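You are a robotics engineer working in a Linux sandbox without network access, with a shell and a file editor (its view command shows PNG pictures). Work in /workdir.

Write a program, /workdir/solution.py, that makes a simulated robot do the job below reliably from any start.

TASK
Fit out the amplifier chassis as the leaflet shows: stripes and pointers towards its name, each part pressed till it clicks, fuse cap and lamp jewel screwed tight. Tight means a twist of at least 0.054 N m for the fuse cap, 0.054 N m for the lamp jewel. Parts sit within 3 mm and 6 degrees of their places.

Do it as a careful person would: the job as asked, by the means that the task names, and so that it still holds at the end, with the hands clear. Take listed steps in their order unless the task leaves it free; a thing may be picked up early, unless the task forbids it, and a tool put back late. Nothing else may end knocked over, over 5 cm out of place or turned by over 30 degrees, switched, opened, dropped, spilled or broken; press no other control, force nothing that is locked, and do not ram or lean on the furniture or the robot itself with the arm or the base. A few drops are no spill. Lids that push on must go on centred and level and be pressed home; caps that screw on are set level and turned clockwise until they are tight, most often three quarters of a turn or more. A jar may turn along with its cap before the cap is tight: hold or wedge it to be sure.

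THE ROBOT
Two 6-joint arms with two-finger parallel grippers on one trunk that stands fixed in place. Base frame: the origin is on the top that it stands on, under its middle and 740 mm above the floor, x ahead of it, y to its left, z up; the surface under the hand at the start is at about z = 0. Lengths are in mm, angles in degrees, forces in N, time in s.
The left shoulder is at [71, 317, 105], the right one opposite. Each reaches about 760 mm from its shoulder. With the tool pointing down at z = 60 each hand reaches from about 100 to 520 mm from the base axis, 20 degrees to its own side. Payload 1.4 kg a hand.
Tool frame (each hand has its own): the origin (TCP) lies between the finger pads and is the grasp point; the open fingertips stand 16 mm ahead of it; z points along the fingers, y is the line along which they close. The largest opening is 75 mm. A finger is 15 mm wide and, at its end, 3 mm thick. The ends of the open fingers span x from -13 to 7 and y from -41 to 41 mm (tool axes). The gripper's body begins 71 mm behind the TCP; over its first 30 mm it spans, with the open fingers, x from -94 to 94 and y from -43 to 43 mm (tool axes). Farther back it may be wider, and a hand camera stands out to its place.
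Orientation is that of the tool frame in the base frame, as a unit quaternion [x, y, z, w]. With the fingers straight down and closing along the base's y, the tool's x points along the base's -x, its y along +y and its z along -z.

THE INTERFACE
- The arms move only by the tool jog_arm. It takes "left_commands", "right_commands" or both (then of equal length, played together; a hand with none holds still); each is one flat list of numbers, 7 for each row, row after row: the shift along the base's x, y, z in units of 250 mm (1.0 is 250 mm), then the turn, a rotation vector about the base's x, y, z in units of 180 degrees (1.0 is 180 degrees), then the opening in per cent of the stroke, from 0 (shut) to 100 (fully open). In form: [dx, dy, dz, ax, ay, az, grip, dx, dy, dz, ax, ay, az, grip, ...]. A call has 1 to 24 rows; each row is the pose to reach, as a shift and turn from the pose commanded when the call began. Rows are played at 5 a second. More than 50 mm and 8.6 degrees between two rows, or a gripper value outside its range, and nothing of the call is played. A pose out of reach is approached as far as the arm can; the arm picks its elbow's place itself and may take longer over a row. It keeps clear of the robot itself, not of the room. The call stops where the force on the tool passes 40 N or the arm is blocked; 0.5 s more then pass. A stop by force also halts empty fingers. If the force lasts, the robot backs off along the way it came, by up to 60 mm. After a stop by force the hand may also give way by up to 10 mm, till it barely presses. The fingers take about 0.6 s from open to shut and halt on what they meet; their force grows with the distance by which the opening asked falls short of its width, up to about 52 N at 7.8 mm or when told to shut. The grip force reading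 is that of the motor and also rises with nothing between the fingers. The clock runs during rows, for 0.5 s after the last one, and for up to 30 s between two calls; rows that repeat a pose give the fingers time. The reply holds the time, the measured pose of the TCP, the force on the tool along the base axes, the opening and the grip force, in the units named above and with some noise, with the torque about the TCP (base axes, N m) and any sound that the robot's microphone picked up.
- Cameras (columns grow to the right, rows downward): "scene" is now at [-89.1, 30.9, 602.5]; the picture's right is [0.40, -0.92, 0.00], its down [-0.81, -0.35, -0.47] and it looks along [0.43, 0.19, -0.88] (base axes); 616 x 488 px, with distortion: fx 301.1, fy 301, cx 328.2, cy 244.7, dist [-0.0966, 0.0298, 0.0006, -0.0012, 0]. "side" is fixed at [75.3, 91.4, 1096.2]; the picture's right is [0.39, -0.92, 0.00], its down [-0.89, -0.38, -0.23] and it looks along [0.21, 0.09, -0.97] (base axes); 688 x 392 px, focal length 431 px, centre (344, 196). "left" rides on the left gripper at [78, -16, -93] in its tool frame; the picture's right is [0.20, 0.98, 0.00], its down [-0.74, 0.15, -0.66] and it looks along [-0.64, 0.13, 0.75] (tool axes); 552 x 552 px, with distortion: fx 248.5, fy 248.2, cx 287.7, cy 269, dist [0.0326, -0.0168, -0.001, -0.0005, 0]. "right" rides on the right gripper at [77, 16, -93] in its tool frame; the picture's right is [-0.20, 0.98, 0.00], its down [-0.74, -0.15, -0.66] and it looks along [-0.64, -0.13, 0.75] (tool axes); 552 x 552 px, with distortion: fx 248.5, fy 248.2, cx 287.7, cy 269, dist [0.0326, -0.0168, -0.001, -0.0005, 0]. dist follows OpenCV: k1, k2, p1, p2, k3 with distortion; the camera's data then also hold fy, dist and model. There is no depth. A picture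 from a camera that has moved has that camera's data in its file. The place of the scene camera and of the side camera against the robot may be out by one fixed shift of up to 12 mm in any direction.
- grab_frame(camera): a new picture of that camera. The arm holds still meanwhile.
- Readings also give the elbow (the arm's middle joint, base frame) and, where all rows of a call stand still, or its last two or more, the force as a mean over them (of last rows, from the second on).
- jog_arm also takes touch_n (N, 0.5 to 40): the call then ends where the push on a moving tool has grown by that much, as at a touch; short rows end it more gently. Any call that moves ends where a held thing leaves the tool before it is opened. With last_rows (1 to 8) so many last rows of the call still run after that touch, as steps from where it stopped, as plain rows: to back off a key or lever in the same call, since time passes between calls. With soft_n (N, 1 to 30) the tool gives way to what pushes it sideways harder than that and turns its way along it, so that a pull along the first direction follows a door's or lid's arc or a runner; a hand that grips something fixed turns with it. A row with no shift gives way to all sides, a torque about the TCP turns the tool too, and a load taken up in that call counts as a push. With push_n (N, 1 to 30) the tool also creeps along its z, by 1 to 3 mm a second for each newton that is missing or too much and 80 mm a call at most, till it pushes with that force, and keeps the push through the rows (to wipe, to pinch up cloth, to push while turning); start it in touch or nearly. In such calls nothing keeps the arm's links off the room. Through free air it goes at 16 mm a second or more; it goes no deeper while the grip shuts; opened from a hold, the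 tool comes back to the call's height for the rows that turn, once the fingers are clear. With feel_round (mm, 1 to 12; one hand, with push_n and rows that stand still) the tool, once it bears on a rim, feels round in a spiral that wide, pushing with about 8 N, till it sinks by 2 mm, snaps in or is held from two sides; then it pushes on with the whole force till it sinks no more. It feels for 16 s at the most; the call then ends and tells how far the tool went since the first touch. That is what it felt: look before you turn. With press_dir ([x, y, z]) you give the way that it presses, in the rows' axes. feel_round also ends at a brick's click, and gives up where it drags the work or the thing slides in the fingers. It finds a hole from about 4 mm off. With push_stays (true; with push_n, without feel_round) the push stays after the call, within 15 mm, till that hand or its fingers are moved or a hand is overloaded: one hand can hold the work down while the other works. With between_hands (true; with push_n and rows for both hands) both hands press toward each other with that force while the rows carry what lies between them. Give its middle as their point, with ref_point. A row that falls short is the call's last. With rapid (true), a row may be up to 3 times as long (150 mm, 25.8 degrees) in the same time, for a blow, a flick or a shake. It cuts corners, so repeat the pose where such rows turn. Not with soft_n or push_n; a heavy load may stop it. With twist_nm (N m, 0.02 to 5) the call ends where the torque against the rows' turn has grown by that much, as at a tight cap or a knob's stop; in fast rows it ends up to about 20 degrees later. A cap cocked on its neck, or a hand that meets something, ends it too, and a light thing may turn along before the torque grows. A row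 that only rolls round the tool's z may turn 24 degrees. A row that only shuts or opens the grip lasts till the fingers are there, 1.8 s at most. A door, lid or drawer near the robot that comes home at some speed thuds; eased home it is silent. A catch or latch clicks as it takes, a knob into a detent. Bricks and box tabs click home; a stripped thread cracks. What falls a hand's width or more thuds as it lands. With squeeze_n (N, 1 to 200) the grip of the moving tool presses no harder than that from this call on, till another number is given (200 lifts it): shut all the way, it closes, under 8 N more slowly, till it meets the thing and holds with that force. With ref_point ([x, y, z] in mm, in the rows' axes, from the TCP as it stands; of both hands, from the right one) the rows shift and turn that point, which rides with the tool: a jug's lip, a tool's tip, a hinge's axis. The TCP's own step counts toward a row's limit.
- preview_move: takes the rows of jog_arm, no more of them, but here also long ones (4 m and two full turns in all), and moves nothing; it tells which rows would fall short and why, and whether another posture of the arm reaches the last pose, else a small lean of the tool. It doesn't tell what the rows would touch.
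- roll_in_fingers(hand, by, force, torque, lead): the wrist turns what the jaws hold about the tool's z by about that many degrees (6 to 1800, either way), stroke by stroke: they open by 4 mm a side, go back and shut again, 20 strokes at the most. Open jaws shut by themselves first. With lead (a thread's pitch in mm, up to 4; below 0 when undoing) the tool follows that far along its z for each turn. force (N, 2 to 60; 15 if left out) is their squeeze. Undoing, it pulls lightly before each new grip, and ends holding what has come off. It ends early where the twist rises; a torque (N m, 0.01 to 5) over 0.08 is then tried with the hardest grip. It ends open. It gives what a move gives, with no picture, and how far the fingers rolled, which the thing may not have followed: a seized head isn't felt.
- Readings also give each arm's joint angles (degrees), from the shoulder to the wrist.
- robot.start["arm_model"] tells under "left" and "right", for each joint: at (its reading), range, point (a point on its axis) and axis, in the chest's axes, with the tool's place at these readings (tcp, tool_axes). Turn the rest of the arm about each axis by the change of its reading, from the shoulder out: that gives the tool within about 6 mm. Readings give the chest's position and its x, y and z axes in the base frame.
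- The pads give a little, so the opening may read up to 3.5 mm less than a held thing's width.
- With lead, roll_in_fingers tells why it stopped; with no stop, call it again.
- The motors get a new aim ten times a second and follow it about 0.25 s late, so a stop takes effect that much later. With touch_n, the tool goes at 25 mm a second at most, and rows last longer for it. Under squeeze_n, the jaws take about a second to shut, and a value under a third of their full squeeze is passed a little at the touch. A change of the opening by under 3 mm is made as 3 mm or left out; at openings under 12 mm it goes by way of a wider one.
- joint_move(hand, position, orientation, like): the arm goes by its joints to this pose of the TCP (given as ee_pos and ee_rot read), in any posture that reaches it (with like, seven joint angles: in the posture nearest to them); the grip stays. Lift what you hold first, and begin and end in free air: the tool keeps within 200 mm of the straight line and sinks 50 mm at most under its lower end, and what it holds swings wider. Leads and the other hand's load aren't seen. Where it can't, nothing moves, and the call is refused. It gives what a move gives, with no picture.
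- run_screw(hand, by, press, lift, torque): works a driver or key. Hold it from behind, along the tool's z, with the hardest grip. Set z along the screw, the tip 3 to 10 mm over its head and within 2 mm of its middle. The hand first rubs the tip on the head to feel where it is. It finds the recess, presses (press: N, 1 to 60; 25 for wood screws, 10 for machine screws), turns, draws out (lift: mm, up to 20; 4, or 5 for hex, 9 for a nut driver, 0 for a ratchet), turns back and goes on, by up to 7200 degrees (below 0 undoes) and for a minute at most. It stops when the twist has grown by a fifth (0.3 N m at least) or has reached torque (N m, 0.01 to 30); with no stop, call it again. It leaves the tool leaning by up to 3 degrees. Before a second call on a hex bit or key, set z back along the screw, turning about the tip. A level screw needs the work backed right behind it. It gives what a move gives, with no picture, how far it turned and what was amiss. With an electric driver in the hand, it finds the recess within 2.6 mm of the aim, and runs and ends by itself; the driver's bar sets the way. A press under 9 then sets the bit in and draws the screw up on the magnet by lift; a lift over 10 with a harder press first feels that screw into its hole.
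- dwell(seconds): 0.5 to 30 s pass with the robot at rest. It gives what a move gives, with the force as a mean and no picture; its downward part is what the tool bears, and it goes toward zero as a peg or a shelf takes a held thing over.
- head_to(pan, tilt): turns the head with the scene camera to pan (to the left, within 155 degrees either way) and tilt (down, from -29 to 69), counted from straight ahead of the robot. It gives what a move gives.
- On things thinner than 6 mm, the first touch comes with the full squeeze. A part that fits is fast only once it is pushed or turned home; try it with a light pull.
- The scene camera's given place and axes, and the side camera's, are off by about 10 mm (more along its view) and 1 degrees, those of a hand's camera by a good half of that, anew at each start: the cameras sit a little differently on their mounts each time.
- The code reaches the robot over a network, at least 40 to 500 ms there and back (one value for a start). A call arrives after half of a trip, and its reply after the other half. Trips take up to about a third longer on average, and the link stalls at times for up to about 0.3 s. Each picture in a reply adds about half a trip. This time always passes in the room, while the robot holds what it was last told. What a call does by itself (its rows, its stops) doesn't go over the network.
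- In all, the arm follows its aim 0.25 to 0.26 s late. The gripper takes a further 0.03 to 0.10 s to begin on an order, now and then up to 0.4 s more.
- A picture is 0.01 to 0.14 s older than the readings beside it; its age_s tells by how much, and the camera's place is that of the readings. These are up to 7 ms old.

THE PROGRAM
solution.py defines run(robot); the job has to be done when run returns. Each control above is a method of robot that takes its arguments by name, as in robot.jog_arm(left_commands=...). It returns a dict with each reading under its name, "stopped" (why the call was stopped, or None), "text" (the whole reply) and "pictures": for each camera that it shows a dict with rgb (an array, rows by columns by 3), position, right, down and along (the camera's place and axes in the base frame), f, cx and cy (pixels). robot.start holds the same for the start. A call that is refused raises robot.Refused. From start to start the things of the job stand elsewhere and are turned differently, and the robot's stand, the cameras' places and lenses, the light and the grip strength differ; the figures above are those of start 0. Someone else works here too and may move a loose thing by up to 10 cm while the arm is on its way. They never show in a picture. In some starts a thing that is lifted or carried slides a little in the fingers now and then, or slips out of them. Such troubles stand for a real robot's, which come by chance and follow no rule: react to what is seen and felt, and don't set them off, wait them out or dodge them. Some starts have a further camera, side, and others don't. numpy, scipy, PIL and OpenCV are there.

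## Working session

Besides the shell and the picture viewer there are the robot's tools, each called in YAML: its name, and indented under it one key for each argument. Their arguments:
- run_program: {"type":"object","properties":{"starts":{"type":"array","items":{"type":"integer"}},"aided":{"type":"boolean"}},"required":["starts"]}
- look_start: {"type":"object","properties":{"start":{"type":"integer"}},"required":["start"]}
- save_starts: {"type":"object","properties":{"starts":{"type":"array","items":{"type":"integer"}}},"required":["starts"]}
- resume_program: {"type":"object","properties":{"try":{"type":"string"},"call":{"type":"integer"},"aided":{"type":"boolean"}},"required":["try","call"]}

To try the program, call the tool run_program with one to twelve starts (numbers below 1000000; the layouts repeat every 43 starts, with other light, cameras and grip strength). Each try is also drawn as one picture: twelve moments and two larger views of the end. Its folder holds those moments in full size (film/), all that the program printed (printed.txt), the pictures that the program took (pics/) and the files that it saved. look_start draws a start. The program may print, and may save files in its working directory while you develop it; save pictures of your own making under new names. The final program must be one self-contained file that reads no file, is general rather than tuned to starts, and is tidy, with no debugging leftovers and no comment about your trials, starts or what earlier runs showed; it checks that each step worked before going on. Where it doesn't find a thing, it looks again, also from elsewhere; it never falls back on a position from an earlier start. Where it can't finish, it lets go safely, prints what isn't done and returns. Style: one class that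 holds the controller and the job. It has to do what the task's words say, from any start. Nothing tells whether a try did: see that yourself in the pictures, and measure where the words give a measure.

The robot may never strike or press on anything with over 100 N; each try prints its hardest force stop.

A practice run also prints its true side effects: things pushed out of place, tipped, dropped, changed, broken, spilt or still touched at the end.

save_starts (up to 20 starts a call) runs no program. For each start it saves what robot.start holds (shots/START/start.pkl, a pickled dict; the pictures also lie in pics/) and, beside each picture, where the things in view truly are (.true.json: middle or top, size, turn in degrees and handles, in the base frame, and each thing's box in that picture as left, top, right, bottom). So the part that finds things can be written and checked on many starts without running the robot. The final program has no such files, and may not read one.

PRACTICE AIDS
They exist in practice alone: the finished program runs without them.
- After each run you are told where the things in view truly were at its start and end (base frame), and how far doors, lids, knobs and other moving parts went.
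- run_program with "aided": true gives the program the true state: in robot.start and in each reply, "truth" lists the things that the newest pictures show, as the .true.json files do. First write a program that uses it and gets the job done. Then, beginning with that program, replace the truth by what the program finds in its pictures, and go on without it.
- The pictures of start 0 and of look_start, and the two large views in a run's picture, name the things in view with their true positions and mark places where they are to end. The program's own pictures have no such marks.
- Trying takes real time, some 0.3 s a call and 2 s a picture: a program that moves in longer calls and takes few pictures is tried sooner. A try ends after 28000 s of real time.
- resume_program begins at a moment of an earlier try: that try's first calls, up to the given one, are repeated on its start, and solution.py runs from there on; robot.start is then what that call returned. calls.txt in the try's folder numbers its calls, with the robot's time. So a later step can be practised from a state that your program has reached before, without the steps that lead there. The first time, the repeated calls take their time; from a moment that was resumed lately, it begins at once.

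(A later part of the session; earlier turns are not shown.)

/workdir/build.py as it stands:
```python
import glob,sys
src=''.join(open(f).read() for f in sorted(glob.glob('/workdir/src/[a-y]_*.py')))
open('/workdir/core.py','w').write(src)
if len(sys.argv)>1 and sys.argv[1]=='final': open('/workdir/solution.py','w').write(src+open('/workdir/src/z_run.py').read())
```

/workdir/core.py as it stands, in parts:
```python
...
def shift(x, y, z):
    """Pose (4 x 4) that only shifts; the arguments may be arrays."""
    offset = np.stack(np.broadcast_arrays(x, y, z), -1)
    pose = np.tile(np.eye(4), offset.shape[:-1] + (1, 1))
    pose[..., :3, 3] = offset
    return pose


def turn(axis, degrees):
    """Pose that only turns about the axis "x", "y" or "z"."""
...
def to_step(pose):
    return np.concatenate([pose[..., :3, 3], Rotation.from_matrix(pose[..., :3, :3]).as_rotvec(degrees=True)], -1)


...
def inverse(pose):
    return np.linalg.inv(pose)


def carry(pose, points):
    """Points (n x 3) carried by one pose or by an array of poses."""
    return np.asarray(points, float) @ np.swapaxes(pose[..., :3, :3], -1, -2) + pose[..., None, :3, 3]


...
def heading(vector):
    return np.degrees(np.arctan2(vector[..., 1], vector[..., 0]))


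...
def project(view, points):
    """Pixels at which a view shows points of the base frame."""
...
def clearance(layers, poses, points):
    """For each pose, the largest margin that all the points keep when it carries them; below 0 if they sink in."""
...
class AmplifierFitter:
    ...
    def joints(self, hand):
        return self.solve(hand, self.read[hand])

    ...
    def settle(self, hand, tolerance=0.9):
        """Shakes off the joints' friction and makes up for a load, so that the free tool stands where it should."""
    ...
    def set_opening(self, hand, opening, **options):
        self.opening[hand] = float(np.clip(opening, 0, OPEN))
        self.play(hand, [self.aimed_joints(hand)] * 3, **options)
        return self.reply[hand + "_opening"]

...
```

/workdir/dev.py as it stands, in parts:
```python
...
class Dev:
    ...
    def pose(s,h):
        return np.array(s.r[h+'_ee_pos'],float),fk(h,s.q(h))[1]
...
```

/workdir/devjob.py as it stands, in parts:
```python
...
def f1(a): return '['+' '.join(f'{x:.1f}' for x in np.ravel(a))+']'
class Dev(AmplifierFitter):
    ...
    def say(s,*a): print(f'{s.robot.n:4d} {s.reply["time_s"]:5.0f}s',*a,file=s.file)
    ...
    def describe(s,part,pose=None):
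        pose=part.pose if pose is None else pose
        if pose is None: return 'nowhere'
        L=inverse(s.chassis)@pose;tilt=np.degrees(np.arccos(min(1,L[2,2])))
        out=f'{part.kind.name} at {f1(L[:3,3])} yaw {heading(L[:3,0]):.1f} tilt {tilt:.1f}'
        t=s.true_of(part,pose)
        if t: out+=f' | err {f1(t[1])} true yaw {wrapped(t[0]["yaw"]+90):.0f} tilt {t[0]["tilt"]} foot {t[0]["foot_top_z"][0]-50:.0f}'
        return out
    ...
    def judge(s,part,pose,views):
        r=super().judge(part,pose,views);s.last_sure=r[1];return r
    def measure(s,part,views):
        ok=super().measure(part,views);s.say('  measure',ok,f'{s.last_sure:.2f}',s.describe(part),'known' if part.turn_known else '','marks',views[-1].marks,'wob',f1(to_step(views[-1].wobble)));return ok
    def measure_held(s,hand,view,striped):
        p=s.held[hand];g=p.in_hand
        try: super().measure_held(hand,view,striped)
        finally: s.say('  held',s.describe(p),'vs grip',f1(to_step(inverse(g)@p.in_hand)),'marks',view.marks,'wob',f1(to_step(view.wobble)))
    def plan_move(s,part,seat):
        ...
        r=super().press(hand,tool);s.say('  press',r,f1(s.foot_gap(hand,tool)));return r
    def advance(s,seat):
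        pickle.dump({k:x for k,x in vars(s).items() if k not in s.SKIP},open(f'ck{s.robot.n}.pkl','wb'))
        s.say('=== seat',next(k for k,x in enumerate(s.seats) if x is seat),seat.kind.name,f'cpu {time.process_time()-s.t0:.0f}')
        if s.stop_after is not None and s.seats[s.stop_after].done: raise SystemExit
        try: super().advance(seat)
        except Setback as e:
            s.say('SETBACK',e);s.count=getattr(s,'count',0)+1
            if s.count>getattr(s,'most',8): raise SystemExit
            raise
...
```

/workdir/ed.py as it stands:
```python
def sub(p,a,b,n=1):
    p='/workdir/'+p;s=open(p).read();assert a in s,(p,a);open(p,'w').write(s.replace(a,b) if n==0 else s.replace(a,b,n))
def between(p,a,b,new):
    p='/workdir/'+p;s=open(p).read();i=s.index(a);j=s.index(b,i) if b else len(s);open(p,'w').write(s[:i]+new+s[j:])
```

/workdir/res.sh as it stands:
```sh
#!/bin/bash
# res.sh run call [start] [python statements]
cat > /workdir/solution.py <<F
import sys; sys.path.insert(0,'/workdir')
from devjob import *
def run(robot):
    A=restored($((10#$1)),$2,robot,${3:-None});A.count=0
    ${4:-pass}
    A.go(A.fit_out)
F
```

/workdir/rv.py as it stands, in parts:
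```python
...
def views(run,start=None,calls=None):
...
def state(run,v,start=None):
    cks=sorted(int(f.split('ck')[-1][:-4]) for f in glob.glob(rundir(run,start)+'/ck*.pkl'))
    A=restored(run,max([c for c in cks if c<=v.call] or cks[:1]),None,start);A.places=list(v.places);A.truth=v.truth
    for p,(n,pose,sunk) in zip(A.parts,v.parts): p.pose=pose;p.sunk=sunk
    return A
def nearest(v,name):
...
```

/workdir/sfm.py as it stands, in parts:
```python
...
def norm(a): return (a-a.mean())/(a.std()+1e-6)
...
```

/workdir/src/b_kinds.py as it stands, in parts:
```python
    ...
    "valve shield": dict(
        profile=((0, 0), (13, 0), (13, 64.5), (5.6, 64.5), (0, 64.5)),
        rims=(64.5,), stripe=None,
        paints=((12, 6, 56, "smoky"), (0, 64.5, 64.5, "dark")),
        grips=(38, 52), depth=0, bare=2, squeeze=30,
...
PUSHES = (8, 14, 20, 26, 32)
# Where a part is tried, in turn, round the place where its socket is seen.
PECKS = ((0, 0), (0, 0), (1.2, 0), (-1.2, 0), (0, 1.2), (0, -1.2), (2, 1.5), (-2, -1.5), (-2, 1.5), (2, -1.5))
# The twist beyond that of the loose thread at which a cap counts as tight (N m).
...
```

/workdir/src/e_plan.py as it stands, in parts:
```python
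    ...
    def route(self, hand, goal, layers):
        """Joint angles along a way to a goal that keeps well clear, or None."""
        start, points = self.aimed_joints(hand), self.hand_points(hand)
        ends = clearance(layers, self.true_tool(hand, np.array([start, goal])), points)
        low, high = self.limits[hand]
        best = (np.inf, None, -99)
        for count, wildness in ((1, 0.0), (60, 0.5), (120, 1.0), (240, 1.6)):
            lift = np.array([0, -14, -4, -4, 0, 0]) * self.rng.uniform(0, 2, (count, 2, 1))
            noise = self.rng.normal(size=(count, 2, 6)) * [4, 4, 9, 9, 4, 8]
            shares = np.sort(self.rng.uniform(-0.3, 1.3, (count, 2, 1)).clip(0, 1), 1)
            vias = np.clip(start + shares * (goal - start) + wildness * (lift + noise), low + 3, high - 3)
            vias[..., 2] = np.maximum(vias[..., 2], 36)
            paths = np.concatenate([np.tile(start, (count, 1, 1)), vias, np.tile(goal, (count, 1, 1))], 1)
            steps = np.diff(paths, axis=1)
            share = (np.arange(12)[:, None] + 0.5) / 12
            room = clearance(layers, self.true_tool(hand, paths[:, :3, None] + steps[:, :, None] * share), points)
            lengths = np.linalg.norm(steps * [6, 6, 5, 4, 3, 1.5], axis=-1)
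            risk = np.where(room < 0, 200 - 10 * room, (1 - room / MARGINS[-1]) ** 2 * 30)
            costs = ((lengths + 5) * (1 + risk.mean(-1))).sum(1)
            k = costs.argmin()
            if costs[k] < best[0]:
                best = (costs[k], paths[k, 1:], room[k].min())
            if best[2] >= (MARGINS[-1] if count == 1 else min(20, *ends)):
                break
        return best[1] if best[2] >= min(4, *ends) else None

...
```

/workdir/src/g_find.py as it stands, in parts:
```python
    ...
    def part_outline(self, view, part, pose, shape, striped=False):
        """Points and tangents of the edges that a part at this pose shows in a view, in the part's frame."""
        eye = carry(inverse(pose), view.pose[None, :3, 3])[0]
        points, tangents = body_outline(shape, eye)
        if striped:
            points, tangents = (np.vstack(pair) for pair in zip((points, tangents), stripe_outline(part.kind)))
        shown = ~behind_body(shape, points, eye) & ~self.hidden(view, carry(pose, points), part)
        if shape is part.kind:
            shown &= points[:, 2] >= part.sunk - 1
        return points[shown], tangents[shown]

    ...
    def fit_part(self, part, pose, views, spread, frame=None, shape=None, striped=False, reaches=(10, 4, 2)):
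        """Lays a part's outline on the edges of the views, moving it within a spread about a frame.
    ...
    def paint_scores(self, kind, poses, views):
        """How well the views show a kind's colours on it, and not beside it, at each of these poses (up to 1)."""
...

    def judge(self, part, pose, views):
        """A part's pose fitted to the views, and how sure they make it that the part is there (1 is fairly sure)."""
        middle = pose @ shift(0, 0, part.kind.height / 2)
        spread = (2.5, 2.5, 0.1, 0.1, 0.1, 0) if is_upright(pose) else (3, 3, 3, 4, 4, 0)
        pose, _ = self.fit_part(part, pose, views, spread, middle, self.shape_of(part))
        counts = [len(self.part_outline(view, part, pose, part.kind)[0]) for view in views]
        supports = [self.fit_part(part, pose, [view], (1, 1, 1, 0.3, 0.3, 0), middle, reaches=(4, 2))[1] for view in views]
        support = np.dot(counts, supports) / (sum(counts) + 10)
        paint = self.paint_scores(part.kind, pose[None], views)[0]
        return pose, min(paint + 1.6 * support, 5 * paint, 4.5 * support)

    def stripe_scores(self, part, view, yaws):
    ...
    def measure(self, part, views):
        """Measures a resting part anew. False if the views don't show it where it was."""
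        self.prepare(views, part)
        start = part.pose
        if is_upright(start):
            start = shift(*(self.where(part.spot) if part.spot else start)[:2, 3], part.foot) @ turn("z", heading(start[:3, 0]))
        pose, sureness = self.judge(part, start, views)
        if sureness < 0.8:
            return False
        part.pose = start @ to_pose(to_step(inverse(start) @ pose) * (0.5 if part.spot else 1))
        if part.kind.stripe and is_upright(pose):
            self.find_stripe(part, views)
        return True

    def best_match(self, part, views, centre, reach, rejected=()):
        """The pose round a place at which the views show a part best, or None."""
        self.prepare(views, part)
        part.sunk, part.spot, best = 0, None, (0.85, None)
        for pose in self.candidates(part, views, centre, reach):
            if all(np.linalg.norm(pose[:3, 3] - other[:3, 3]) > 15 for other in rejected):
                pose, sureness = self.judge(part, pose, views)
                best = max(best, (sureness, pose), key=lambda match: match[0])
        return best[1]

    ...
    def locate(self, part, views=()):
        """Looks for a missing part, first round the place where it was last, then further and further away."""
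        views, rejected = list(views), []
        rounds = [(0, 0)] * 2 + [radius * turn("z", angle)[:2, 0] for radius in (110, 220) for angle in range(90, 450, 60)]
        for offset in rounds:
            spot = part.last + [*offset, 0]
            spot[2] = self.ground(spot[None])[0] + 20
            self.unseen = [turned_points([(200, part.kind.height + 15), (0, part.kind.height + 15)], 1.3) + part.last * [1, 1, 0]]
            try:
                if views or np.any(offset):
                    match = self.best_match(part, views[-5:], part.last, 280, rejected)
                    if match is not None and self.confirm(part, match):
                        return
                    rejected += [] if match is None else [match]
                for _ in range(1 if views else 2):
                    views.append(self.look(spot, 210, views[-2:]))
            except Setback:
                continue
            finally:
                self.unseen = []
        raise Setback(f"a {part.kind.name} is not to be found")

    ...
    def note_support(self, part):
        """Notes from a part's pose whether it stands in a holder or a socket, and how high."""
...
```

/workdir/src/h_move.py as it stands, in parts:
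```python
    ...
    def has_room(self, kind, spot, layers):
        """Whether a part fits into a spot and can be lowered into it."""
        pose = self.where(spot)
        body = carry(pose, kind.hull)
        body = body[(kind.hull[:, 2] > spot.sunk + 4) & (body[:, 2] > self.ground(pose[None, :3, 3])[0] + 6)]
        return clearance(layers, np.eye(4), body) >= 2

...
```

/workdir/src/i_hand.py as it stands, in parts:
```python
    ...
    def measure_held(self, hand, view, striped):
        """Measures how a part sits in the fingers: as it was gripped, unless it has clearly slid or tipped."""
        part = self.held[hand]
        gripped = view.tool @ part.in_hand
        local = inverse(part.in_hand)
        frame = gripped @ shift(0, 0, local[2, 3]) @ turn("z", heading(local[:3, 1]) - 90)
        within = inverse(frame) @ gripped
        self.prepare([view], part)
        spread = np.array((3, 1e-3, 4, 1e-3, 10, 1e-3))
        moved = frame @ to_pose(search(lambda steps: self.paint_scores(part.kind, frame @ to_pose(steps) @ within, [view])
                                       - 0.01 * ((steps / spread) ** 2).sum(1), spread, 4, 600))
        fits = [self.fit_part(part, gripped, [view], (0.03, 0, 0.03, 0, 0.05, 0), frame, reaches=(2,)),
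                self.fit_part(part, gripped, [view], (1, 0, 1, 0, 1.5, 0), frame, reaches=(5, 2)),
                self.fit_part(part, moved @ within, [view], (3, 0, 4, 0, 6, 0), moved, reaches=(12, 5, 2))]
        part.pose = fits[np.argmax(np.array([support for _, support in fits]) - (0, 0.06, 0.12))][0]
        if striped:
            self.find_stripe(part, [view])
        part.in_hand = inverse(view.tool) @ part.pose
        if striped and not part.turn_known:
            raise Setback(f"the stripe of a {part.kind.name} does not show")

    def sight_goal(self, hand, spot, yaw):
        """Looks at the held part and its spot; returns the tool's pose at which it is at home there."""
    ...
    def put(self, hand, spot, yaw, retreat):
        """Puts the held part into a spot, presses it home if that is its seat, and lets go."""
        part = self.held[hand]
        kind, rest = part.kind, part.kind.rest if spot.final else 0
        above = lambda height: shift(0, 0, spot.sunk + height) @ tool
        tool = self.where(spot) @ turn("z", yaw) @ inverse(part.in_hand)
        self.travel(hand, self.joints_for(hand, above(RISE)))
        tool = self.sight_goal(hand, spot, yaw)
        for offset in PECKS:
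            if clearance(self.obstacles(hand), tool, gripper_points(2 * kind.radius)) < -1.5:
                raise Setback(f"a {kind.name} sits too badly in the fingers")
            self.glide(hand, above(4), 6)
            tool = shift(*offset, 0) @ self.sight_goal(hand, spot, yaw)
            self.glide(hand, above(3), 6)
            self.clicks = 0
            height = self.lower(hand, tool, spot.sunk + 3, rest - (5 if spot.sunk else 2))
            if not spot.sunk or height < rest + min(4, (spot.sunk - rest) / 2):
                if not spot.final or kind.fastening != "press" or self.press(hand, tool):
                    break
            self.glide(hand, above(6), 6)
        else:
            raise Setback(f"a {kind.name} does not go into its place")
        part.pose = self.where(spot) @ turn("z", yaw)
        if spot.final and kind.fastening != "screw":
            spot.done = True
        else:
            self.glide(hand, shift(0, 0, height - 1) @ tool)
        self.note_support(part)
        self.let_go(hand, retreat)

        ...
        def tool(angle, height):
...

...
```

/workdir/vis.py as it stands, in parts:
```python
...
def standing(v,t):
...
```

```bash
cd /workdir && python3 - <<'E'
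from ed import *
sub('src/b_kinds.py','''profile=((0, 0), (13, 0), (13, 64.5), (5.6, 64.5), (0, 64.5)),
        rims=(64.5,),''','''profile=((0, 1), (12.8, 1), (12.8, 13), (12.8, 14.6), (12.8, 52.4), (12.8, 54), (12.8, 65.6), (5.6, 65.6), (0, 65.6)),
        rims=(13, 14.6, 52.4, 54, 65.6),''')
sub('src/b_kinds.py','(0, 64.5, 64.5, "dark")','(0, 65.6, 65.6, "dark")')
sub('src/b_kinds.py','''# Where a part is tried, in turn, round the place where its socket is seen.
PECKS = ((0, 0), (0, 0), (1.2, 0), (-1.2, 0), (0, 1.2), (0, -1.2), (2, 1.5), (-2, -1.5), (-2, 1.5), (2, -1.5))''','''# Where a part is tried, in turn, round the place where its socket is seen: along the camera's sight and across it.
PECKS = ((0, 0), (1.8, 0), (-1.8, 0), (0, 1.5), (0, -1.5), (3.5, 0), (-3.5, 0))''')
sub('src/i_hand.py','tool = shift(*offset, 0) @ self.sight_goal(hand, spot, yaw)','tool = shift(*turn("z", heading(tool[:3, 1]) - 90)[:3, :2] @ offset) @ self.sight_goal(hand, spot, yaw)')
sub('src/h_move.py','return clearance(layers, np.eye(4), body) >= 2','return not len(body) or clearance(layers, np.eye(4), body) >= 2')
sub('src/e_plan.py','(120, 1.0), (240, 1.6)):','(120, 1.0), (240, 1.6), (300, 1.0), (300, 2.2)):')
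between('src/i_hand.py','        fits = [self.fit_part(part, gripped','        if striped:','''        firm = self.fit_part(part, gripped, [view], (0.3, 0.3, 0.3, 0.2, 0.3, 0), frame, reaches=(3, 2))[1]
        slid, support = max((self.fit_part(part, start @ within, [view], (3, 0, 4, 0, 6, 0), start, reaches=(12, 5, 2))
                             for start in (frame, moved)), key=lambda fit: fit[1])
        ends = [(0, 0, part.kind.stem * bool(part.kind.holder)), (0, 0, part.kind.height)]
        apart = np.linalg.norm(project(view, carry(slid, ends)) - project(view, carry(gripped, ends)), axis=1).max()
        part.pose = slid if support > firm + 0.1 and apart > 5 else gripped
        self.dbg = firm, support, apart, gripped, slid
''')
sub('src/g_find.py','''        spread = (2.5, 2.5, 0.1, 0.1, 0.1, 0) if''','''        spread = (2.5, 2.5, 0.2, 0.1, 0.1, 0) if''')
sub('devjob.py',"""s.say('  held',s.describe(p),'vs grip',f1(to_step(inverse(g)@p.in_hand)),""","""s.say('  held',s.describe(p),'sup %.2f %.2f apart %.1f'%s.dbg[:3],'SLID '+f1(to_step(inverse(g)@p.in_hand)) if np.abs((g-p.in_hand)[:3,3]).max()>0.1 else '',""")
sub('devjob.py',"""    def judge(""","""    def settle(s,hand,*a):
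        s.gaps=[]
        try: super().settle(hand,*a)
        finally:
            if len(s.gaps)>2: s.say('  settle',*map(f1,s.gaps),'q',f1(s.joints(hand)))
            s.gaps=None
    def judge(""")
sub('devjob.py',"""        finally:
            for l in""","""        finally:
            if getattr(s,'gaps',None) is not None: s.gaps.append((s.read[h]-s.aim[h])[:3,3])
            for l in""")
E
python3 build.py; cat > lg.sh <<'E'
#!/bin/bash
d=$(ls -d /workdir/runs/${1:-}* | tail -1); sed 's/ wob .*//; s/preamp valve/pre/; s/valve shield/shield/; s/control knob/knob/; s/filter capacitor/cap/; s/rectifier valve/rect/; s/power valve/power/; s/glass fuse/fuse/; s/lamp jewel/jewel/; s/measure/m/; s/  */ /g; s/ tilt 0.[01] / /;s/true yaw/T/; s/-0\.0/0/g; s/\.0\b//g' $d/log.txt | cut -c1-${W:-200}
E
python3 - <<'E'
from rv import *
for v in views(27,calls=(480,484,489,522,526,572,575,603,611,614)):
    A=state(27,v);k=A.kinds['valve shield'];t=nearest(v,k.name);P=standing(v,t)
    p=min((p for p in A.parts if p.kind is k),key=lambda p:np.linalg.norm((p.pose-P)[:3,3]));p.pose=P;A.note_support(p);A.robot.n=v.call;A.measure(p,[v])
E
```

```text
 480     0s   measure True 1.23 valve shield at [76.8 -229.9 -45.0] yaw 7.0 tilt 0.0 | err [-0.2 0.1 -0.0] true yaw 7 tilt 0 foot -45  marks 0 wob [0.1 0.2 -0.0 -0.0 0.0 -0.0]
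 484     0s   measure True 1.06 valve shield at [76.7 -230.3 -44.7] yaw 7.0 tilt 0.1 | err [-0.2 -0.3 0.3] true yaw 7 tilt 0 foot -45  marks 0 wob [0.2 0.1 0.0 -0.0 0.0 -0.0]
 489     0s   measure True 1.12 valve shield at [77.0 -230.4 -44.9] yaw 7.0 tilt 0.0 | err [-0.0 -0.4 0.1] true yaw 7 tilt 0 foot -45  marks 0 wob [0.2 0.1 0.0 -0.0 0.0 0.0]
 522     0s   measure True 1.26 valve shield at [77.1 -309.7 -45.1] yaw -1.0 tilt 0.0 | err [0.1 0.3 -0.1] true yaw -1 tilt 0 foot -45  marks 0 wob [-0.0 -0.2 -0.0 0.1 -0.0 0.0]
 526     0s   measure True 1.14 valve shield at [76.8 -309.9 -45.2] yaw -1.0 tilt 0.0 | err [-0.2 0.1 -0.2] true yaw -1 tilt 0 foot -45  marks 0 wob [0.1 0.4 0.1 -0.2 -0.0 0.1]
 572     0s   measure True 1.40 valve shield at [75.7 -389.8 -44.9] yaw -5.0 tilt 0.0 | err [-1.3 0.2 0.1] true yaw -5 tilt 0 foot -45  marks 0 wob [-0.1 0.1 -0.0 -0.0 -0.1 0.1]
 575     0s   measure False 0.36 valve shield at [77.0 -390.0 -45.0] yaw -5.0 tilt 0.0 | err [0.0 0.0 0.0] true yaw -5 tilt 0 foot -45  marks 0 wob [-0.1 -0.1 -0.1 -0.0 -0.0 0.1]
 603     0s   measure True 1.10 valve shield at [-44.8 -219.3 -44.9] yaw 13.0 tilt 0.0 | err [-1.8 -0.2 0.1] true yaw 13 tilt 0 foot -45  marks 0 wob [0.2 -0.3 0.0 0.1 0.0 0.0]
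 611     0s   measure True 1.21 valve shield at [-43.2 -219.0 -45.0] yaw 13.0 tilt 0.0 | err [-0.2 -0.0 -0.0] true yaw 13 tilt 0 foot -45  marks 4 wob [0.8 -0.1 -0.1 0.0 0.0 0.2]
 614     0s   measure True 1.20 valve shield at [-43.4 -219.5 -44.7] yaw 13.0 tilt 0.0 | err [-0.4 -0.5 0.3] true yaw 13 tilt 0 foot -45  marks 0 wob [0.1 0.3 0.1 -0.1 0.0 -0.0]
```

```bash
cd /workdir && python3 - <<'E'
from ed import *
sub('src/g_find.py','''"""A part's pose fitted to the views, and how sure they make it that the part is there (1 is fairly sure)."""''','''"""A part's pose fitted to the views, how well they show its colours there, and how much of its outline."""''')
sub('src/g_find.py','''        paint = self.paint_scores(part.kind, pose[None], views)[0]
        return pose, min(paint + 1.6 * support, 5 * paint, 4.5 * support)
''','''        return pose, self.paint_scores(part.kind, pose[None], views)[0], support
''')
sub('src/g_find.py','''        pose, sureness = self.judge(part, start, views)
        if sureness < 0.8:
''','''        pose, paint, support = self.judge(part, start, views)
        if support + 0.3 * np.clip(paint, 0, 0.5) < 0.3:
''')
sub('src/g_find.py','''                pose, sureness = self.judge(part, pose, views)
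''','''                pose, paint, support = self.judge(part, pose, views)
                sureness = min(paint + 1.6 * support, 5 * paint, 4.5 * support)
''')
sub('devjob.py',"s.last_sure=r[1]","s.last_sure='%.2f %.2f'%r[1:]")
sub('devjob.py',"f'{s.last_sure:.2f}'","s.last_sure")
sub('devjob.py',"""    def advance(""","""    def set_opening(s,h,o,**k):
        if o>0 and sys._getframe(1).f_code.co_name=='screw': s.say('   stroke',f1(np.array(sys._getframe(1).f_locals.get('moments',[]))*100),'z',f1((inverse(s.chassis)@s.tool(h))[:3,3]),'open',s.reply[h+'_opening'])
        return super().set_opening(h,o,**k)
    def advance(""")
E
python3 build.py; ./res.sh 27 510 0 "A.most=6"
```

```text
(no output)
```

resume_program:
  try: "027_start0"
  call: 510
  aided: true

```text
start 0: the program ran to its end; ended at 2405 s after 563 calls; force stops 0; side effects: none; picture: runs/028_start0/film.png
truly, at the start (base frame, mm): filter capacitor middle [340.0, 590.0, 44.0], turned -87.0 degrees; filter capacitor middle [340.0, 430.0, 44.0], turned -80.0 degrees; rectifier valve middle [417.0, 590.0, 56.0], turned -83.0 degrees; power valve middle [417.0, 510.0, 51.0], turned -97.0 degrees; power valve middle [417.0, 430.0, 51.0], turned -95.0 degrees; preamp valve middle [263.0, 590.0, 38.0], turned -81.0 degrees; preamp valve middle [263.0, 510.0, 38.0], turned -102.0 degrees; preamp valve middle [263.0, 430.0, 38.0], turned -82.0 degrees; valve shield middle [417.0, -30.0, 37.0], turned -83.0 degrees; valve shield middle [417.0, -110.0, 37.0], turned -91.0 degrees; valve shield middle [417.0, -190.0, 37.0], turned -95.0 degrees; control knob middle [340.0, -30.0, 15.0], turned -95.0 degrees; control knob middle [340.0, -110.0, 15.0], turned -96.0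 degrees; control knob middle [340.0, -190.0, 15.0], turned -91.0 degrees; fuse cap middle [263.0, -110.0, 18.0], turned -90.0 degrees; lamp jewel middle [263.0, -190.0, 15.0], turned -90.0 degrees
truly, at the end (base frame, mm): filter capacitor middle [411.0, 231.0, 87.0], turned -90.0 degrees; filter capacitor middle [411.0, 169.0, 87.0], turned -90.0 degrees; rectifier valve middle [340.0, 308.0, 99.0], turned -91.0 degrees; power valve middle [340.0, 240.0, 94.0], turned -88.0 degrees; power valve middle [339.0, 172.0, 94.0], turned -90.0 degrees; preamp valve middle [270.0, 218.0, 82.0], turned -88.0 degrees; preamp valve middle [270.0, 322.0, 81.0], turned -91.0 degrees; preamp valve middle [270.0, 270.0, 81.0], turned -91.0 degrees; valve shield middle [270.0, 322.0, 80.0], turned -101.0 degrees; valve shield middle [270.0, 270.0, 80.0], turned -101.0 degrees; valve shield middle [270.0, 218.0, 80.0], turned -31.0 degrees; control knob middle [270.0, 168.0, 60.0], turned -91.0 degrees; control knob middle [270.0, 122.0, 60.0], turned -90.0 degrees; control knob middle [270.0, 76.0, 60.0], turned -90.0 degrees; fuse cap middle [336.0, 117.0, 75.0], turned -42.0 degrees; lamp jewel middle [324.0, 72.0, 61.0], turned -51.0 degrees
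the left hand is caught on something
the left hand is caught on something
the right arm was stopped: stopped in row 7 (right hand): the arm was blocked; the commanded pose is now the measured one
a valve shield sits too badly in the fingers
no free way for the left arm
done 17
```

```bash
cd /workdir; ./lg.sh | grep -v " gap"
```

```text
 510 1101s === seat 9 shield cpu 0
 510 1101s plan shield [76.8 -310.8 -44.4] left cost 5.2 tilt 30 az -50 h 51 yaw 350 final 0.2s
 510 1101s plan shield [78.2 -390.8 -45.1] left cost 6.8 tilt 40 az -50 h 51 yaw 90 final 0.2s
 510 1101s PICK left shield at [76.8 -310.8 -44.4] yaw 0 tilt 0.4
 515 1118s settle [0.8 -0.1 -0.5] [0.8 1 -0.5] [0.6 0 0.7] q [49.1 36.4 63.3 47.3 87.7 0.5]
 516 1118s m True 0.65 0.37 shield at [76.5 -310.8 -45.1] yaw 0 | err [-0.6 -0.8 -0.1] T -1 tilt 0 foot -45 marks 0
 521 1132s settle [-1.8 0.1 0.7] [0.7 -0.1 1] [-1.3 -0.1 -3.3] [-1.4 -0.2 -3.3] q [49.6 43.1 63.3 40.5 88 0.7]
 521 1132s SETBACK the left hand is caught on something
 522 1133s === seat 9 shield cpu 1
 522 1133s plan shield [76.5 -310.8 -45.1] left cost 5.1 tilt 30 az -50 h 51 yaw 350 final 0.2s
 522 1133s plan shield [78.1 -390.8 -45.1] left cost 6.8 tilt 40 az -50 h 51 yaw 90 final 0.2s
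 522 1133s PICK left shield at [76.5 -310.8 -45.1] yaw 0 | err [-0.6 -0.8 -0.1] T -1 tilt 0 foot -45
 528 1150s settle [-0.1 -0.9 -0.5] [-0.4 1.2 -1.9] [-0.2 -0.8 3.8] [-1.2 -0.1 -1.1] q [49.6 35.8 64.9 46.1 88.1 0.5]
 528 1150s SETBACK the left hand is caught on something
 528 1150s === seat 9 shield cpu 2
 528 1150s plan shield [76.5 -310.8 -45.1] left cost 5.1 tilt 30 az -50 h 51 yaw 350 final 0.2s
 528 1150s plan shield [78.1 -390.8 -45.1] left cost 6.8 tilt 40 az -50 h 51 yaw 90 final 0.2s
 528 1150s PICK left shield at [76.5 -310.8 -45.1] yaw 0 | err [-0.6 -0.8 -0.1] T -1 tilt 0 foot -45
 533 1164s settle [-1.4 -0.2 -1.1] [-1 0.5 -2.1] [2.1 0.3 0.7] q [49.3 35.9 64.5 46.1 88.3 0.8]
 534 1164s m True 0.66 0.38 shield at [76.6 -310.7 -45.2] yaw 0 | err [-0.4 -0.7 -0.2] T -1 tilt 0 foot -45 marks 0
 538 1173s m True 0.49 0.39 shield at [76.7 -309.9 -45.1] yaw 0 | err [-0.3 0 -0.1] T -1 tilt 0 foot -45 marks 0
 542 1185s settle [-0.3 -0.2 2.5] [-0.4 0.2 -2.6] [0.2 0.1 -0.5] q [49.3 43 62.8 40.9 87.8 0.8]
 543 1185s m True 0.45 0.37 shield at [76.5 -310.1 -45] yaw 0 | err [-0.5 -0.1 0] T -1 tilt 0 foot -45 marks 0
 545 1189s opening 27.1
 545 1189s PUT [-70 70 -1.5] yaw 350
 549 1202s held shield at [-70.7 69.2 72.9] yaw -10 tilt 0.3 | err [0.4 0.3 0.9] T -11 tilt 1 foot 71 sup 0.28 0.32 apart 2.5 marks 7
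 552 1207s held shield at [-71.3 68.7 64.7] yaw -10.3 tilt 0.3 | err [-0.1 -0.2 0.7] T -11 tilt 1 foot 63 sup 0.25 0.30 apart 2.5 marks 7
 555 1219s lower [0.7 0.3 1.9] F [0.2 0.8 1.7]
 559 1227s ! heard: snap
 560 1230s press True [0.3 0.8 0.8]
 564 1235s m True 0.26 0.40 shield at [-69.9 69.9 -1.6] yaw -10 | err [0.1 -0.1 0.4] T -11 tilt 0 foot -2 marks 7
 564 1235s === seat 10 shield cpu 4
 564 1235s plan shield [78.1 -390.8 -45.1] right cost 5.8 tilt 40 az -10 h 37 yaw 80 final 0.2s
 564 1235s PICK right shield at [78.1 -390.8 -45.1] yaw 0 tilt 0.2 | err [1.2 -0.8 -0.1] T -5 tilt 0 foot -45
 570 1254s m True 0.76 0.40 shield at [75.8 -389.9 -45] yaw 0.1 | err [-1.2 0.1 0] T -5 tilt 0 foot -45 marks 0
 574 1266s settle [0.4 -1.1 0.2] [-1 0.1 -1.1] [0.5 0.4 1.1] q [23.1 0.1 129.1 11.7 108.5 29.2]
 575 1266s m True 0.47 0.34 shield at [79 -390.2 -44.8] yaw 0.1 | err [2 -0.1 0.2] T -5 tilt 0 foot -45 marks 0
 578 1272s m True 0.07 0.38 shield at [77.8 -389.9 -44.3] yaw 0.1 | err [0.8 0.2 0.7] T -5 tilt 0 foot -45 marks 0
 580 1276s opening 26.7
 580 1276s PUT [-70 18 -1.5] yaw 80
 584 1291s settle [1.7 0.3 0.8] [-0.7 -0.7 -1.1] [0 0.3 0.7] q [68.4 38.2 50.5 46.2 87 2.1]
 585 1291s held shield at [-72.4 19.1 74.7] yaw 79.7 tilt 0.5 | err [-0.4 -2.1 1.7] T 74 tilt 0 foot 73 sup 0.29 0.33 apart 2.4 marks 5
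 589 1304s settle [0.2 0.5 3] [0.4 0 -1.9] [-0.6 0.5 -0.2] q [68.4 38.2 52.7 44.5 87.2 1.7]
 590 1304s held shield at [-70.6 18.6 64.5] yaw 79.8 tilt 0.2 | err [-0.7 -2.4 1.5] T 74 tilt 0 foot 63 sup 0.28 0.29 apart 3.7 marks 6
 593 1316s lower [0.2 -1.2 1.7] F [0.2 -0.5 2.7]
 596 1324s press False [0.1 -0.9 1.8]
 601 1339s settle [-0.1 -0.2 -4.6] [-0.1 0.3 3.2] [-0.5 -1.1 -2] q [68.2 38 53.3 44.4 86.8 1.9]
 602 1339s held shield at [-72.2 17.6 62.8] yaw 79.9 tilt 0.3 | err [-1 -2.3 0.8] T 74 tilt 0 foot 61 sup 0.30 0.29 apart 0.6 marks 6
 605 1351s lower [-0.6 -1.8 8.9] F [-1.5 -2.5 2.5]
 610 1366s settle [0.5 0.8 3.4] [-0.1 0.1 -1.9] [-0.2 0.1 0.4] q [68.2 39 51 45.4 86.8 1.5]
 611 1366s held shield at [-69.6 20 65.4] yaw 80.1 | err [-0.7 -2 1.4] T 73 tilt 1 foot 64 sup 0.24 0.27 apart 3.3 marks 5
 614 1378s lower [0.3 0.9 1.8] F [-1.1 -0.4 1]
 618 1386s SETBACK the right arm was stopped: stopped in row 7 (right hand): the arm was blocked; the commanded pose is now the md one
 619 1389s PUT [-170 -200 -50] yaw 100
 623 1404s settle [-3.5 -5.4 -10.5] [-0.2 -0.2 -1.2] [0.8 -0.1 0.7] q [66 -12.2 138.5 11.5 72.8 -15.7]
 624 1404s held shield at [-169.8 -199.5 -37.2] yaw 100 | err [1.2 -1.5 -0.2] T 93 tilt 0 foot -38 sup 0.33 0.38 apart 2.1 marks 0
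 627 1409s held shield at [-170.6 -198.9 -45.6] yaw 100.1 tilt 0.2 | err [0.2 -0.9 -0.6] T 93 tilt 0 foot -46 sup 0.34 0.34 apart 2 marks 0
 629 1413s lower [0.4 1 0] F [1 0.2 0.2]
 634 1419s m True 0.43 0.41 shield at [-173.3 -200.9 -50.5] yaw 100 | err [-3.3 -2.9 -0.5] T 93 tilt 0 foot -50 marks 0
 634 1419s === seat 10 shield cpu 8
 634 1419s plan shield [-173.3 -200.9 -50.5] left cost 4.6 tilt 20 az -190 h 37 yaw 130 final 0.2s
 634 1419s PICK left shield at [-173.3 -200.9 -50.5] yaw 100 | err [-3.3 -2.9 -0.5] T 93 tilt 0 foot -50
 642 1442s m True 0.70 0.38 shield at [-170.1 -197.8 -49.9] yaw 100 | err [-0.1 0.2 0.1] T 93 tilt 0 foot -50 marks 0
 646 1451s m True 0.57 0.38 shield at [-170.1 -198.3 -49.8] yaw 100 | err [-0.1 -0.3 0.2] T 93 tilt 0 foot -50 marks 0
 648 1455s opening 26.4
 648 1455s PUT [-70 18 -1.5] yaw 130
 651 1463s held shield at [-70.4 17.2 72.4] yaw 130 tilt 0.4 | err [0.6 0.4 -0.6] T 122 tilt 0 foot 73 sup 0.33 0.33 apart 1.1 marks 5
 655 1472s held shield at [-71 17.4 64.5] yaw 130.1 tilt 0.3 | err [0.1 0.5 -0.5] T 122 tilt 0 foot 65 sup 0.33 0.33 apart 1.1 marks 5
 658 1484s lower [0.4 -0.2 0.6] F [0.5 0 3.2]
 663 1494s press False [0.5 0.9 0.5]
 667 1503s held shield at [-71.3 17.3 65.2] yaw 129.8 tilt 0.3 | err [-0.1 0.4 -0.8] T 121 tilt 0 foot 65 sup 0.32 0.32 apart 1.1 marks 5
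 670 1515s lower [-0.6 0.8 0.4] F [-0.7 1.2 1.5]
 674 1524s press False [-0.5 1.5 0.6]
 675 1527s SETBACK a shield sits too badly in the fingers
 675 1527s PUT [-160 -260 -50] yaw 30
 678 1536s held shield at [-161.1 -259.7 -37.6] yaw 30 tilt 0.3 | err [1 0.2 0.4] T 22 tilt 0 foot -38 sup 0.38 0.38 apart 0.8 marks 0
 682 1545s held shield at [-161.6 -260.8 -45.9] yaw 30 | err [0.4 0.1 0.1] T 22 tilt 0 foot -46 sup 0.38 0.37 apart 0.8 marks 0
 684 1548s lower [0.1 -2.4 0.7] F [0.3 0.3 0.4]
 689 1554s m True 0.66 0.34 shield at [-161 -261.2 -49.9] yaw 30 | err [1 -0.2 0.1] T 21 tilt 0 foot -50 marks 0
 689 1554s === seat 10 shield cpu 11
 689 1554s plan shield [-161 -261.2 -49.9] left cost 4.4 tilt 20 az -120 h 51 yaw 60 final 0.2s
 689 1554s PICK left shield at [-161 -261.2 -49.9] yaw 30 | err [1 -0.2 0.1] T 21 tilt 0 foot -50
 690 1556s SETBACK no free way for the left arm
 691 1558s === seat 10 shield cpu 11
 691 1558s plan shield [-161 -261.2 -49.9] left cost 4.4 tilt 20 az -120 h 51 yaw 60 final 0.2s
 691 1558s PICK left shield at [-161 -261.2 -49.9] yaw 30 | err [1 -0.2 0.1] T 21 tilt 0 foot -50
 695 1568s m True 0.68 0.41 shield at [-161.9 -260.5 -50] yaw 30 | err [0.1 0.5 0] T 21 tilt 0 foot -50 marks 0
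 699 1577s m True 0.66 0.38 shield at [-161.1 -261.3 -49.7] yaw 30 | err [0.8 -0.4 0.3] T 21 tilt 0 foot -50 marks 0
 701 1581s opening 27.1
 701 1581s PUT [-70 18 -1.5] yaw 60
 704 1588s held shield at [-70.1 17.1 72.5] yaw 60 tilt 0.2 | err [0 0.1 -0.5] T 51 tilt 0 foot 73 sup 0.36 0.36 apart 0.1 marks 5
 707 1594s held shield at [-70.5 17.1 64.7] yaw 59.9 | err [0.5 0.1 -0.3] T 51 tilt 0 foot 65 sup 0.36 0.34 apart 0.8 marks 5
 710 1606s lower [0.2 0.4 0.5] F [0.2 0.3 2.5]
 714 1614s ! heard: snap
 715 1617s press True [-0.4 2.1 -4.6]
 719 1622s m True 0.46 0.41 shield at [-70.1 17.9 -1.6] yaw 60 | err [-0.1 -0.1 0.4] T 59 tilt 0 foot -2 marks 5
 719 1622s === seat 11 fuse cpu 13
 719 1622s plan fuse [-76.9 -231.2 -45.1] left cost 7 tilt 10 az -160 h 39 yaw 20 final 0.1s
 719 1622s PICK left fuse at [-76.9 -231.2 -45.1] yaw 0.2 tilt 0.3 | err [0.1 -1.2 -0.1] T 0 tilt 0 foot -45
 723 1632s m True 0.38 0.26 fuse at [-77.1 -230.3 -45] yaw 0.2 | err [-0.1 -0.3 0] T 0 tilt 0 foot -45 marks 0
 726 1638s m True 0.62 0.23 fuse at [-77.1 -230.3 -45] yaw 0.2 | err [-0.1 -0.3 0] T 0 tilt 0 foot -45 marks 0
 728 1642s opening 5.3
 728 1642s PUT [-4 -83 0] yaw 20
 731 1649s held fuse at [-5 -83.2 32.9] yaw 20.1 tilt 0.5 | err [0 -0.3 -0.1] T 20 tilt 0 foot 33 sup 0.35 0.38 apart 1.4 marks 4
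 734 1655s held fuse at [-5.1 -83.1 24.6] yaw 20.2 tilt 0.3 | err [-0.1 -0.2 -0.4] T 21 tilt 0 foot 25 sup 0.33 0.40 apart 1.9 marks 4
 737 1664s lower [1.1 0.3 -0.1] F [0.2 -0.6 2.4]
 741 1668s m True 0.51 0.17 fuse at [-4.4 -83.1 0] yaw 20 | err [-0.4 -0.1 0] T 21 tilt 0 foot 0 marks 4
 741 1668s === seat 12 jewel cpu 15
 741 1668s plan jewel [-76 -391.2 -44] right cost 10 tilt 10 az -230 h 18 yaw 40 final 0.1s
 741 1668s PICK right jewel at [-76 -391.2 -44] yaw 0.2 tilt 0.1
 748 1690s m True 0.82 0.55 jewel at [-77.2 -390.8 -45] yaw 0.2 marks 0
 752 1702s settle [-0.2 -0.6 1] [-0.4 0.4 0.9] [0.1 0 0.9] q [47.8 -5.9 136 48.3 97.4 -79.7]
 753 1702s m True 0.66 0.44 jewel at [-77.3 -390.8 -45] yaw 0.2 marks 0
 755 1706s opening 21.4
 755 1706s PUT [-16 -128 1] yaw 40
 759 1720s settle [-0.7 1.1 -1.6] [0.8 -0.7 -0.1] [0.4 0.2 -0.6] q [64.1 33.7 68.6 71.6 97.1 -103.7]
 760 1720s held jewel at [-16.3 -127.3 28.1] yaw 40.3 tilt 0.2 sup 0.41 0.42 apart 0.6 marks 3
 763 1725s held jewel at [-16.4 -128.7 20.9] yaw 40.2 sup 0.40 0.40 apart 0.3 marks 3
 765 1732s lower [1 1 3] F [0 0.5 0.2]
 770 1738s m True 0.82 0.52 jewel at [-16.1 -128.1 4] yaw 40 marks 3
 770 1738s === seat 12 jewel cpu 16
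 770 1738s stroke [] z [-183.3 338.2 174.2] open 18.2
 778 1762s m True 0.78 0.66 jewel at [-15.9 -128 4] yaw 40 marks 4
 788 1782s stroke [7 5 2 6 1] z [-13.9 -127.5 22.6] open 20.8
 798 1805s stroke [2 1 4 2 3] z [-13.8 -127.1 23.1] open 21.1
 808 1828s stroke [1 1 6 -2 1] z [-13.7 -127.1 21.3] open 21.4
 818 1851s stroke [3 3 5 -6 2] z [-13.4 -127.6 21.7] open 21.1
 829 1877s stroke [1 1 0 0 1] z [-13.1 -127.2 22.4] open 20.8
 839 1901s stroke [-1 1 5 0 7] z [-13.6 -127.1 20.7] open 21.1
 849 1923s stroke [13 24 30 19 18] z [-14.9 -127.4 19.3] open 21.4
 854 1940s settle [-0.3 -1.1 1.1] [-0.2 0.4 -1.2] [-0.1 0.2 0.5] q [41.3 25.2 85.6 66.2 88 2.4]
 861 1953s stroke [11 21 33 10 26] z [-14.9 -127.4 19.5] open 21.4
 863 1956s === seat 13 fuse cap cpu 17
 863 1956s plan fuse cap [-76.6 -311.3 -43.5] left cost 5.7 tilt 0 az -170 h 19 yaw 40 final 0.1s
 863 1956s PICK left fuse cap at [-76.6 -311.3 -43.5] yaw 0.2 tilt 0.7 | err [0.2 -1.4 1] T 0 tilt 0 foot -45
 868 1968s m True 0.78 0.49 fuse cap at [-77.7 -310.4 -45] yaw 0.2 | err [-0.7 -0.4 -0.5] T 0 tilt 0 foot -45 marks 0
 872 1977s m True 0.66 0.51 fuse cap at [-78.6 -311.1 -44.9] yaw 0.2 | err [-1.6 -1.1 -0.4] T 0 tilt 0 foot -45 marks 0
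 874 1981s opening 21.4
 874 1981s PUT [-4 -83 12] yaw 40
 877 1988s held fuse cap at [-5.1 -84 32.8] yaw 40 tilt 0.4 | err [-1.1 -1.1 -0.7] T 48 tilt 1 foot 34 sup 0.40 0.39 apart 1.5 marks 3
 880 1994s held fuse cap at [-4.5 -83.7 24.9] yaw 40 tilt 0.2 | err [-0.5 -1.7 -0.6] T 48 tilt 0 foot 26 sup 0.36 0.34 apart 1.4 marks 3
 882 1999s lower [0.5 -0.7 1.4] F [0.7 -0.5 1.9]
 887 2005s m True 0.52 0.43 fuse cap at [-3.9 -82.8 15] yaw 40 | err [0.1 0.2 0.5] T 46 tilt 0 foot 15 marks 4
 887 2005s === seat 13 fuse cap cpu 19
 887 2005s stroke [] z [-3.8 -83.8 65.1] open 34
 891 2014s m True 0.45 0.38 fuse cap at [-4 -82.8 15] yaw 40 | err [0 0.2 0.5] T 46 tilt 0 foot 15 marks 6
 900 2031s stroke [-1 -2 0 5] z [-2.7 -82.3 35] open 21.1
 909 2050s stroke [0 2 5 3] z [-2.7 -82.3 34.6] open 20.8
 919 2073s stroke [1 4 0 -3] z [-1.4 -81.5 33.9] open 21.1
 928 2092s stroke [3 1 5 4] z [-2.1 -81.9 34.3] open 21.4
 937 2111s stroke [3 0 6 5] z [-1.6 -81.6 34] open 21.4
 946 2130s stroke [3 4 2 3] z [-2.6 -82.2 34] open 21.1
 955 2148s stroke [1 0 -1 3] z [-2.5 -82.2 32.2] open 20.8
 964 2167s stroke [1 2 1 2] z [-2.7 -82.2 32] open 21.1
 973 2186s stroke [-2 0 1 11] z [-2.5 -82.4 32.5] open 21.4
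 982 2205s stroke [11 24 8 17] z [-3.7 -83.2 30.7] open 21.4
 984 2209s === seat 14 knob cpu 19
 984 2209s plan knob [0.1 -231.1 -44.1] left cost 6.1 tilt 10 az -150 h 21 yaw 0 final 0.1s
 984 2209s plan knob [0.3 -311.1 -43.9] left cost 7.1 tilt 10 az -160 h 21 yaw 0 final 0.1s
 984 2209s plan knob [0.5 -391.1 -43.8] right cost 17.6 tilt 0 az -10 h 21 yaw 0 via [-160 -210 -50] 0.3s
 984 2209s PICK left knob at [0.1 -231.1 -44.1] yaw -6.3 tilt 0.2 | err [0.1 -1.2 0.9] T -5 tilt 0 foot -45
 989 2224s settle [0.8 -0.7 0.7] [-0.4 -0.2 -1.2] [-0.6 -0.3 -0.2] q [61.1 32.7 79.8 63.7 98.2 -94.3]
 990 2224s m True 0.82 0.62 knob at [-0.8 -230.3 -45] yaw -5.8 | err [-0.8 -0.3 0] T -5 tilt 0 foot -45 known marks 0
 993 2230s m True 0.78 0.68 knob at [-0.1 -230.3 -45] yaw -5.3 | err [-0.1 -0.3 0] T -5 tilt 0 foot -45 known marks 0
 996 2235s m True 0.78 0.67 knob at [-0.3 -230.2 -45] yaw -4.8 | err [-0.3 -0.2 0] T -5 tilt 0 foot -45 known marks 0
 998 2239s opening 19.8
 998 2239s PUT [-70 -32 2] yaw 0
1002 2249s held knob at [-71.1 -32.2 27] yaw 0 tilt 0.2 | err [-0.1 -0.3 0] T -1 tilt 0 foot 27 sup 0.50 0.48 apart 0.2 marks 4
1005 2254s held knob at [-71.1 -33 19.1] yaw 0 tilt 0.2 | err [-0.2 0 0.1] T -1 tilt 0 foot 19 sup 0.50 0.49 apart 0.2 marks 4
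1007 2260s lower [1 0.5 2.7] F [0.4 0.3 0.5]
1010 2266s ! heard: snap
1011 2269s press True [0.6 -0.1 -1.7]
1015 2273s m True 0.72 0.60 knob at [-69.9 -31.9 2] yaw -0.9 | err [0.1 0.1 2] T -1 tilt 0 foot 0 known marks 4
1015 2273s === seat 15 knob cpu 22
1015 2273s plan knob [0.3 -311.1 -43.9] right cost 6.5 tilt 10 az -50 h 21 yaw 0 final 0.1s
1015 2273s plan knob [0.5 -391.1 -43.8] right cost 17.6 tilt 0 az -10 h 21 yaw 0 via [-160 -210 -50] 0.3s
1015 2273s PICK right knob at [0.3 -311.1 -43.9] yaw -5.8 tilt 0.3 | err [0.3 -1.1 1.1] T -6 tilt 0 foot -45
1021 2292s m True 0.82 0.61 knob at [0.1 -310.7 -45] yaw -5.5 | err [0.1 -0.7 0] T -6 tilt 0 foot -45 known marks 0
1024 2298s m True 0.78 0.60 knob at [0.2 -310.8 -45] yaw -4.9 | err [0.2 -0.8 0] T -6 tilt 0 foot -45 known marks 0
1026 2302s opening 19.5
1026 2302s PUT [-70 -78 2] yaw 0
1029 2310s held knob at [-70.4 -78.1 25.9] yaw 0.2 tilt 0.5 | err [0.6 0 1.9] T 0 tilt 1 foot 24 sup 0.45 0.46 apart 1 marks 4
1033 2322s settle [0.4 0.3 -2.7] [-0.2 -0.6 2.2] [-0.2 -0.9 0] q [55.5 37.3 64.5 71.7 77.7 108.9]
1034 2322s held knob at [-69.6 -79.2 18.9] yaw 0 tilt 0.2 | err [0.4 -0.2 0.9] T 0 tilt 0 foot 17 sup 0.48 0.48 apart 0.9 marks 4
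1036 2328s lower [-0.3 0.7 4.6] F [1 0.3 0.8]
1039 2334s ! heard: snap
1040 2337s press True [-0.2 0.8 -0.4]
1044 2342s m True 0.82 0.55 knob at [-70.1 -77.9 2] yaw 118.5 | err [-0.1 0.1 2] T 0 tilt 0 foot 0 marks 4
1044 2342s === seat 16 knob cpu 24
1044 2342s plan knob [0.7 -390.9 -43.8] right cost 5.8 tilt 0 az -10 h 21 yaw 0 final 0.1s
1044 2342s PICK right knob at [0.7 -390.9 -43.8] yaw -1.5 tilt 0.6 | err [0.8 -0.9 1.2] T -1 tilt 0 foot -45
1049 2357s settle [-0.4 0.3 0.8] [0.3 0.8 0.3] [-0.4 -0.1 0.3] q [16.8 13.7 104.9 58.6 87.8 31.2]
1050 2357s m True 0.63 0.61 knob at [0.7 -390.6 -45] yaw -1.5 | err [0.7 -0.6 0] T -1 tilt 0 foot -45 known marks 0
1053 2363s m True 0.55 0.55 knob at [1.3 -390.1 -45] yaw -1.3 | err [1.3 -0.1 0] T -1 tilt 0 foot -45 known marks 0
1055 2367s opening 19.5
1055 2367s PUT [-70 -124 2] yaw 0
1059 2377s held knob at [-71 -123.9 26.2] yaw -0.1 | err [1.1 0.1 0.2] T 0 tilt 0 foot 26 sup 0.40 0.45 apart 0.7 marks 5
1063 2386s held knob at [-70.4 -124 19.3] yaw 0.1 | err [0.6 0 0.3] T 0 tilt 0 foot 19 sup 0.42 0.47 apart 0.7 marks 5
1065 2392s lower [0.1 0.4 1.7] F [0.8 0.5 1.4]
1068 2398s ! heard: snap
1069 2401s press True [-0.1 0.2 -1.2]
1073 2405s m True 0.82 0.63 knob at [-70.3 -123.9 2] yaw -0.2 | err [-0.3 0.1 2] T 0 tilt 0 foot 0 known marks 5
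1073 2405s done 17 cpu 25
```

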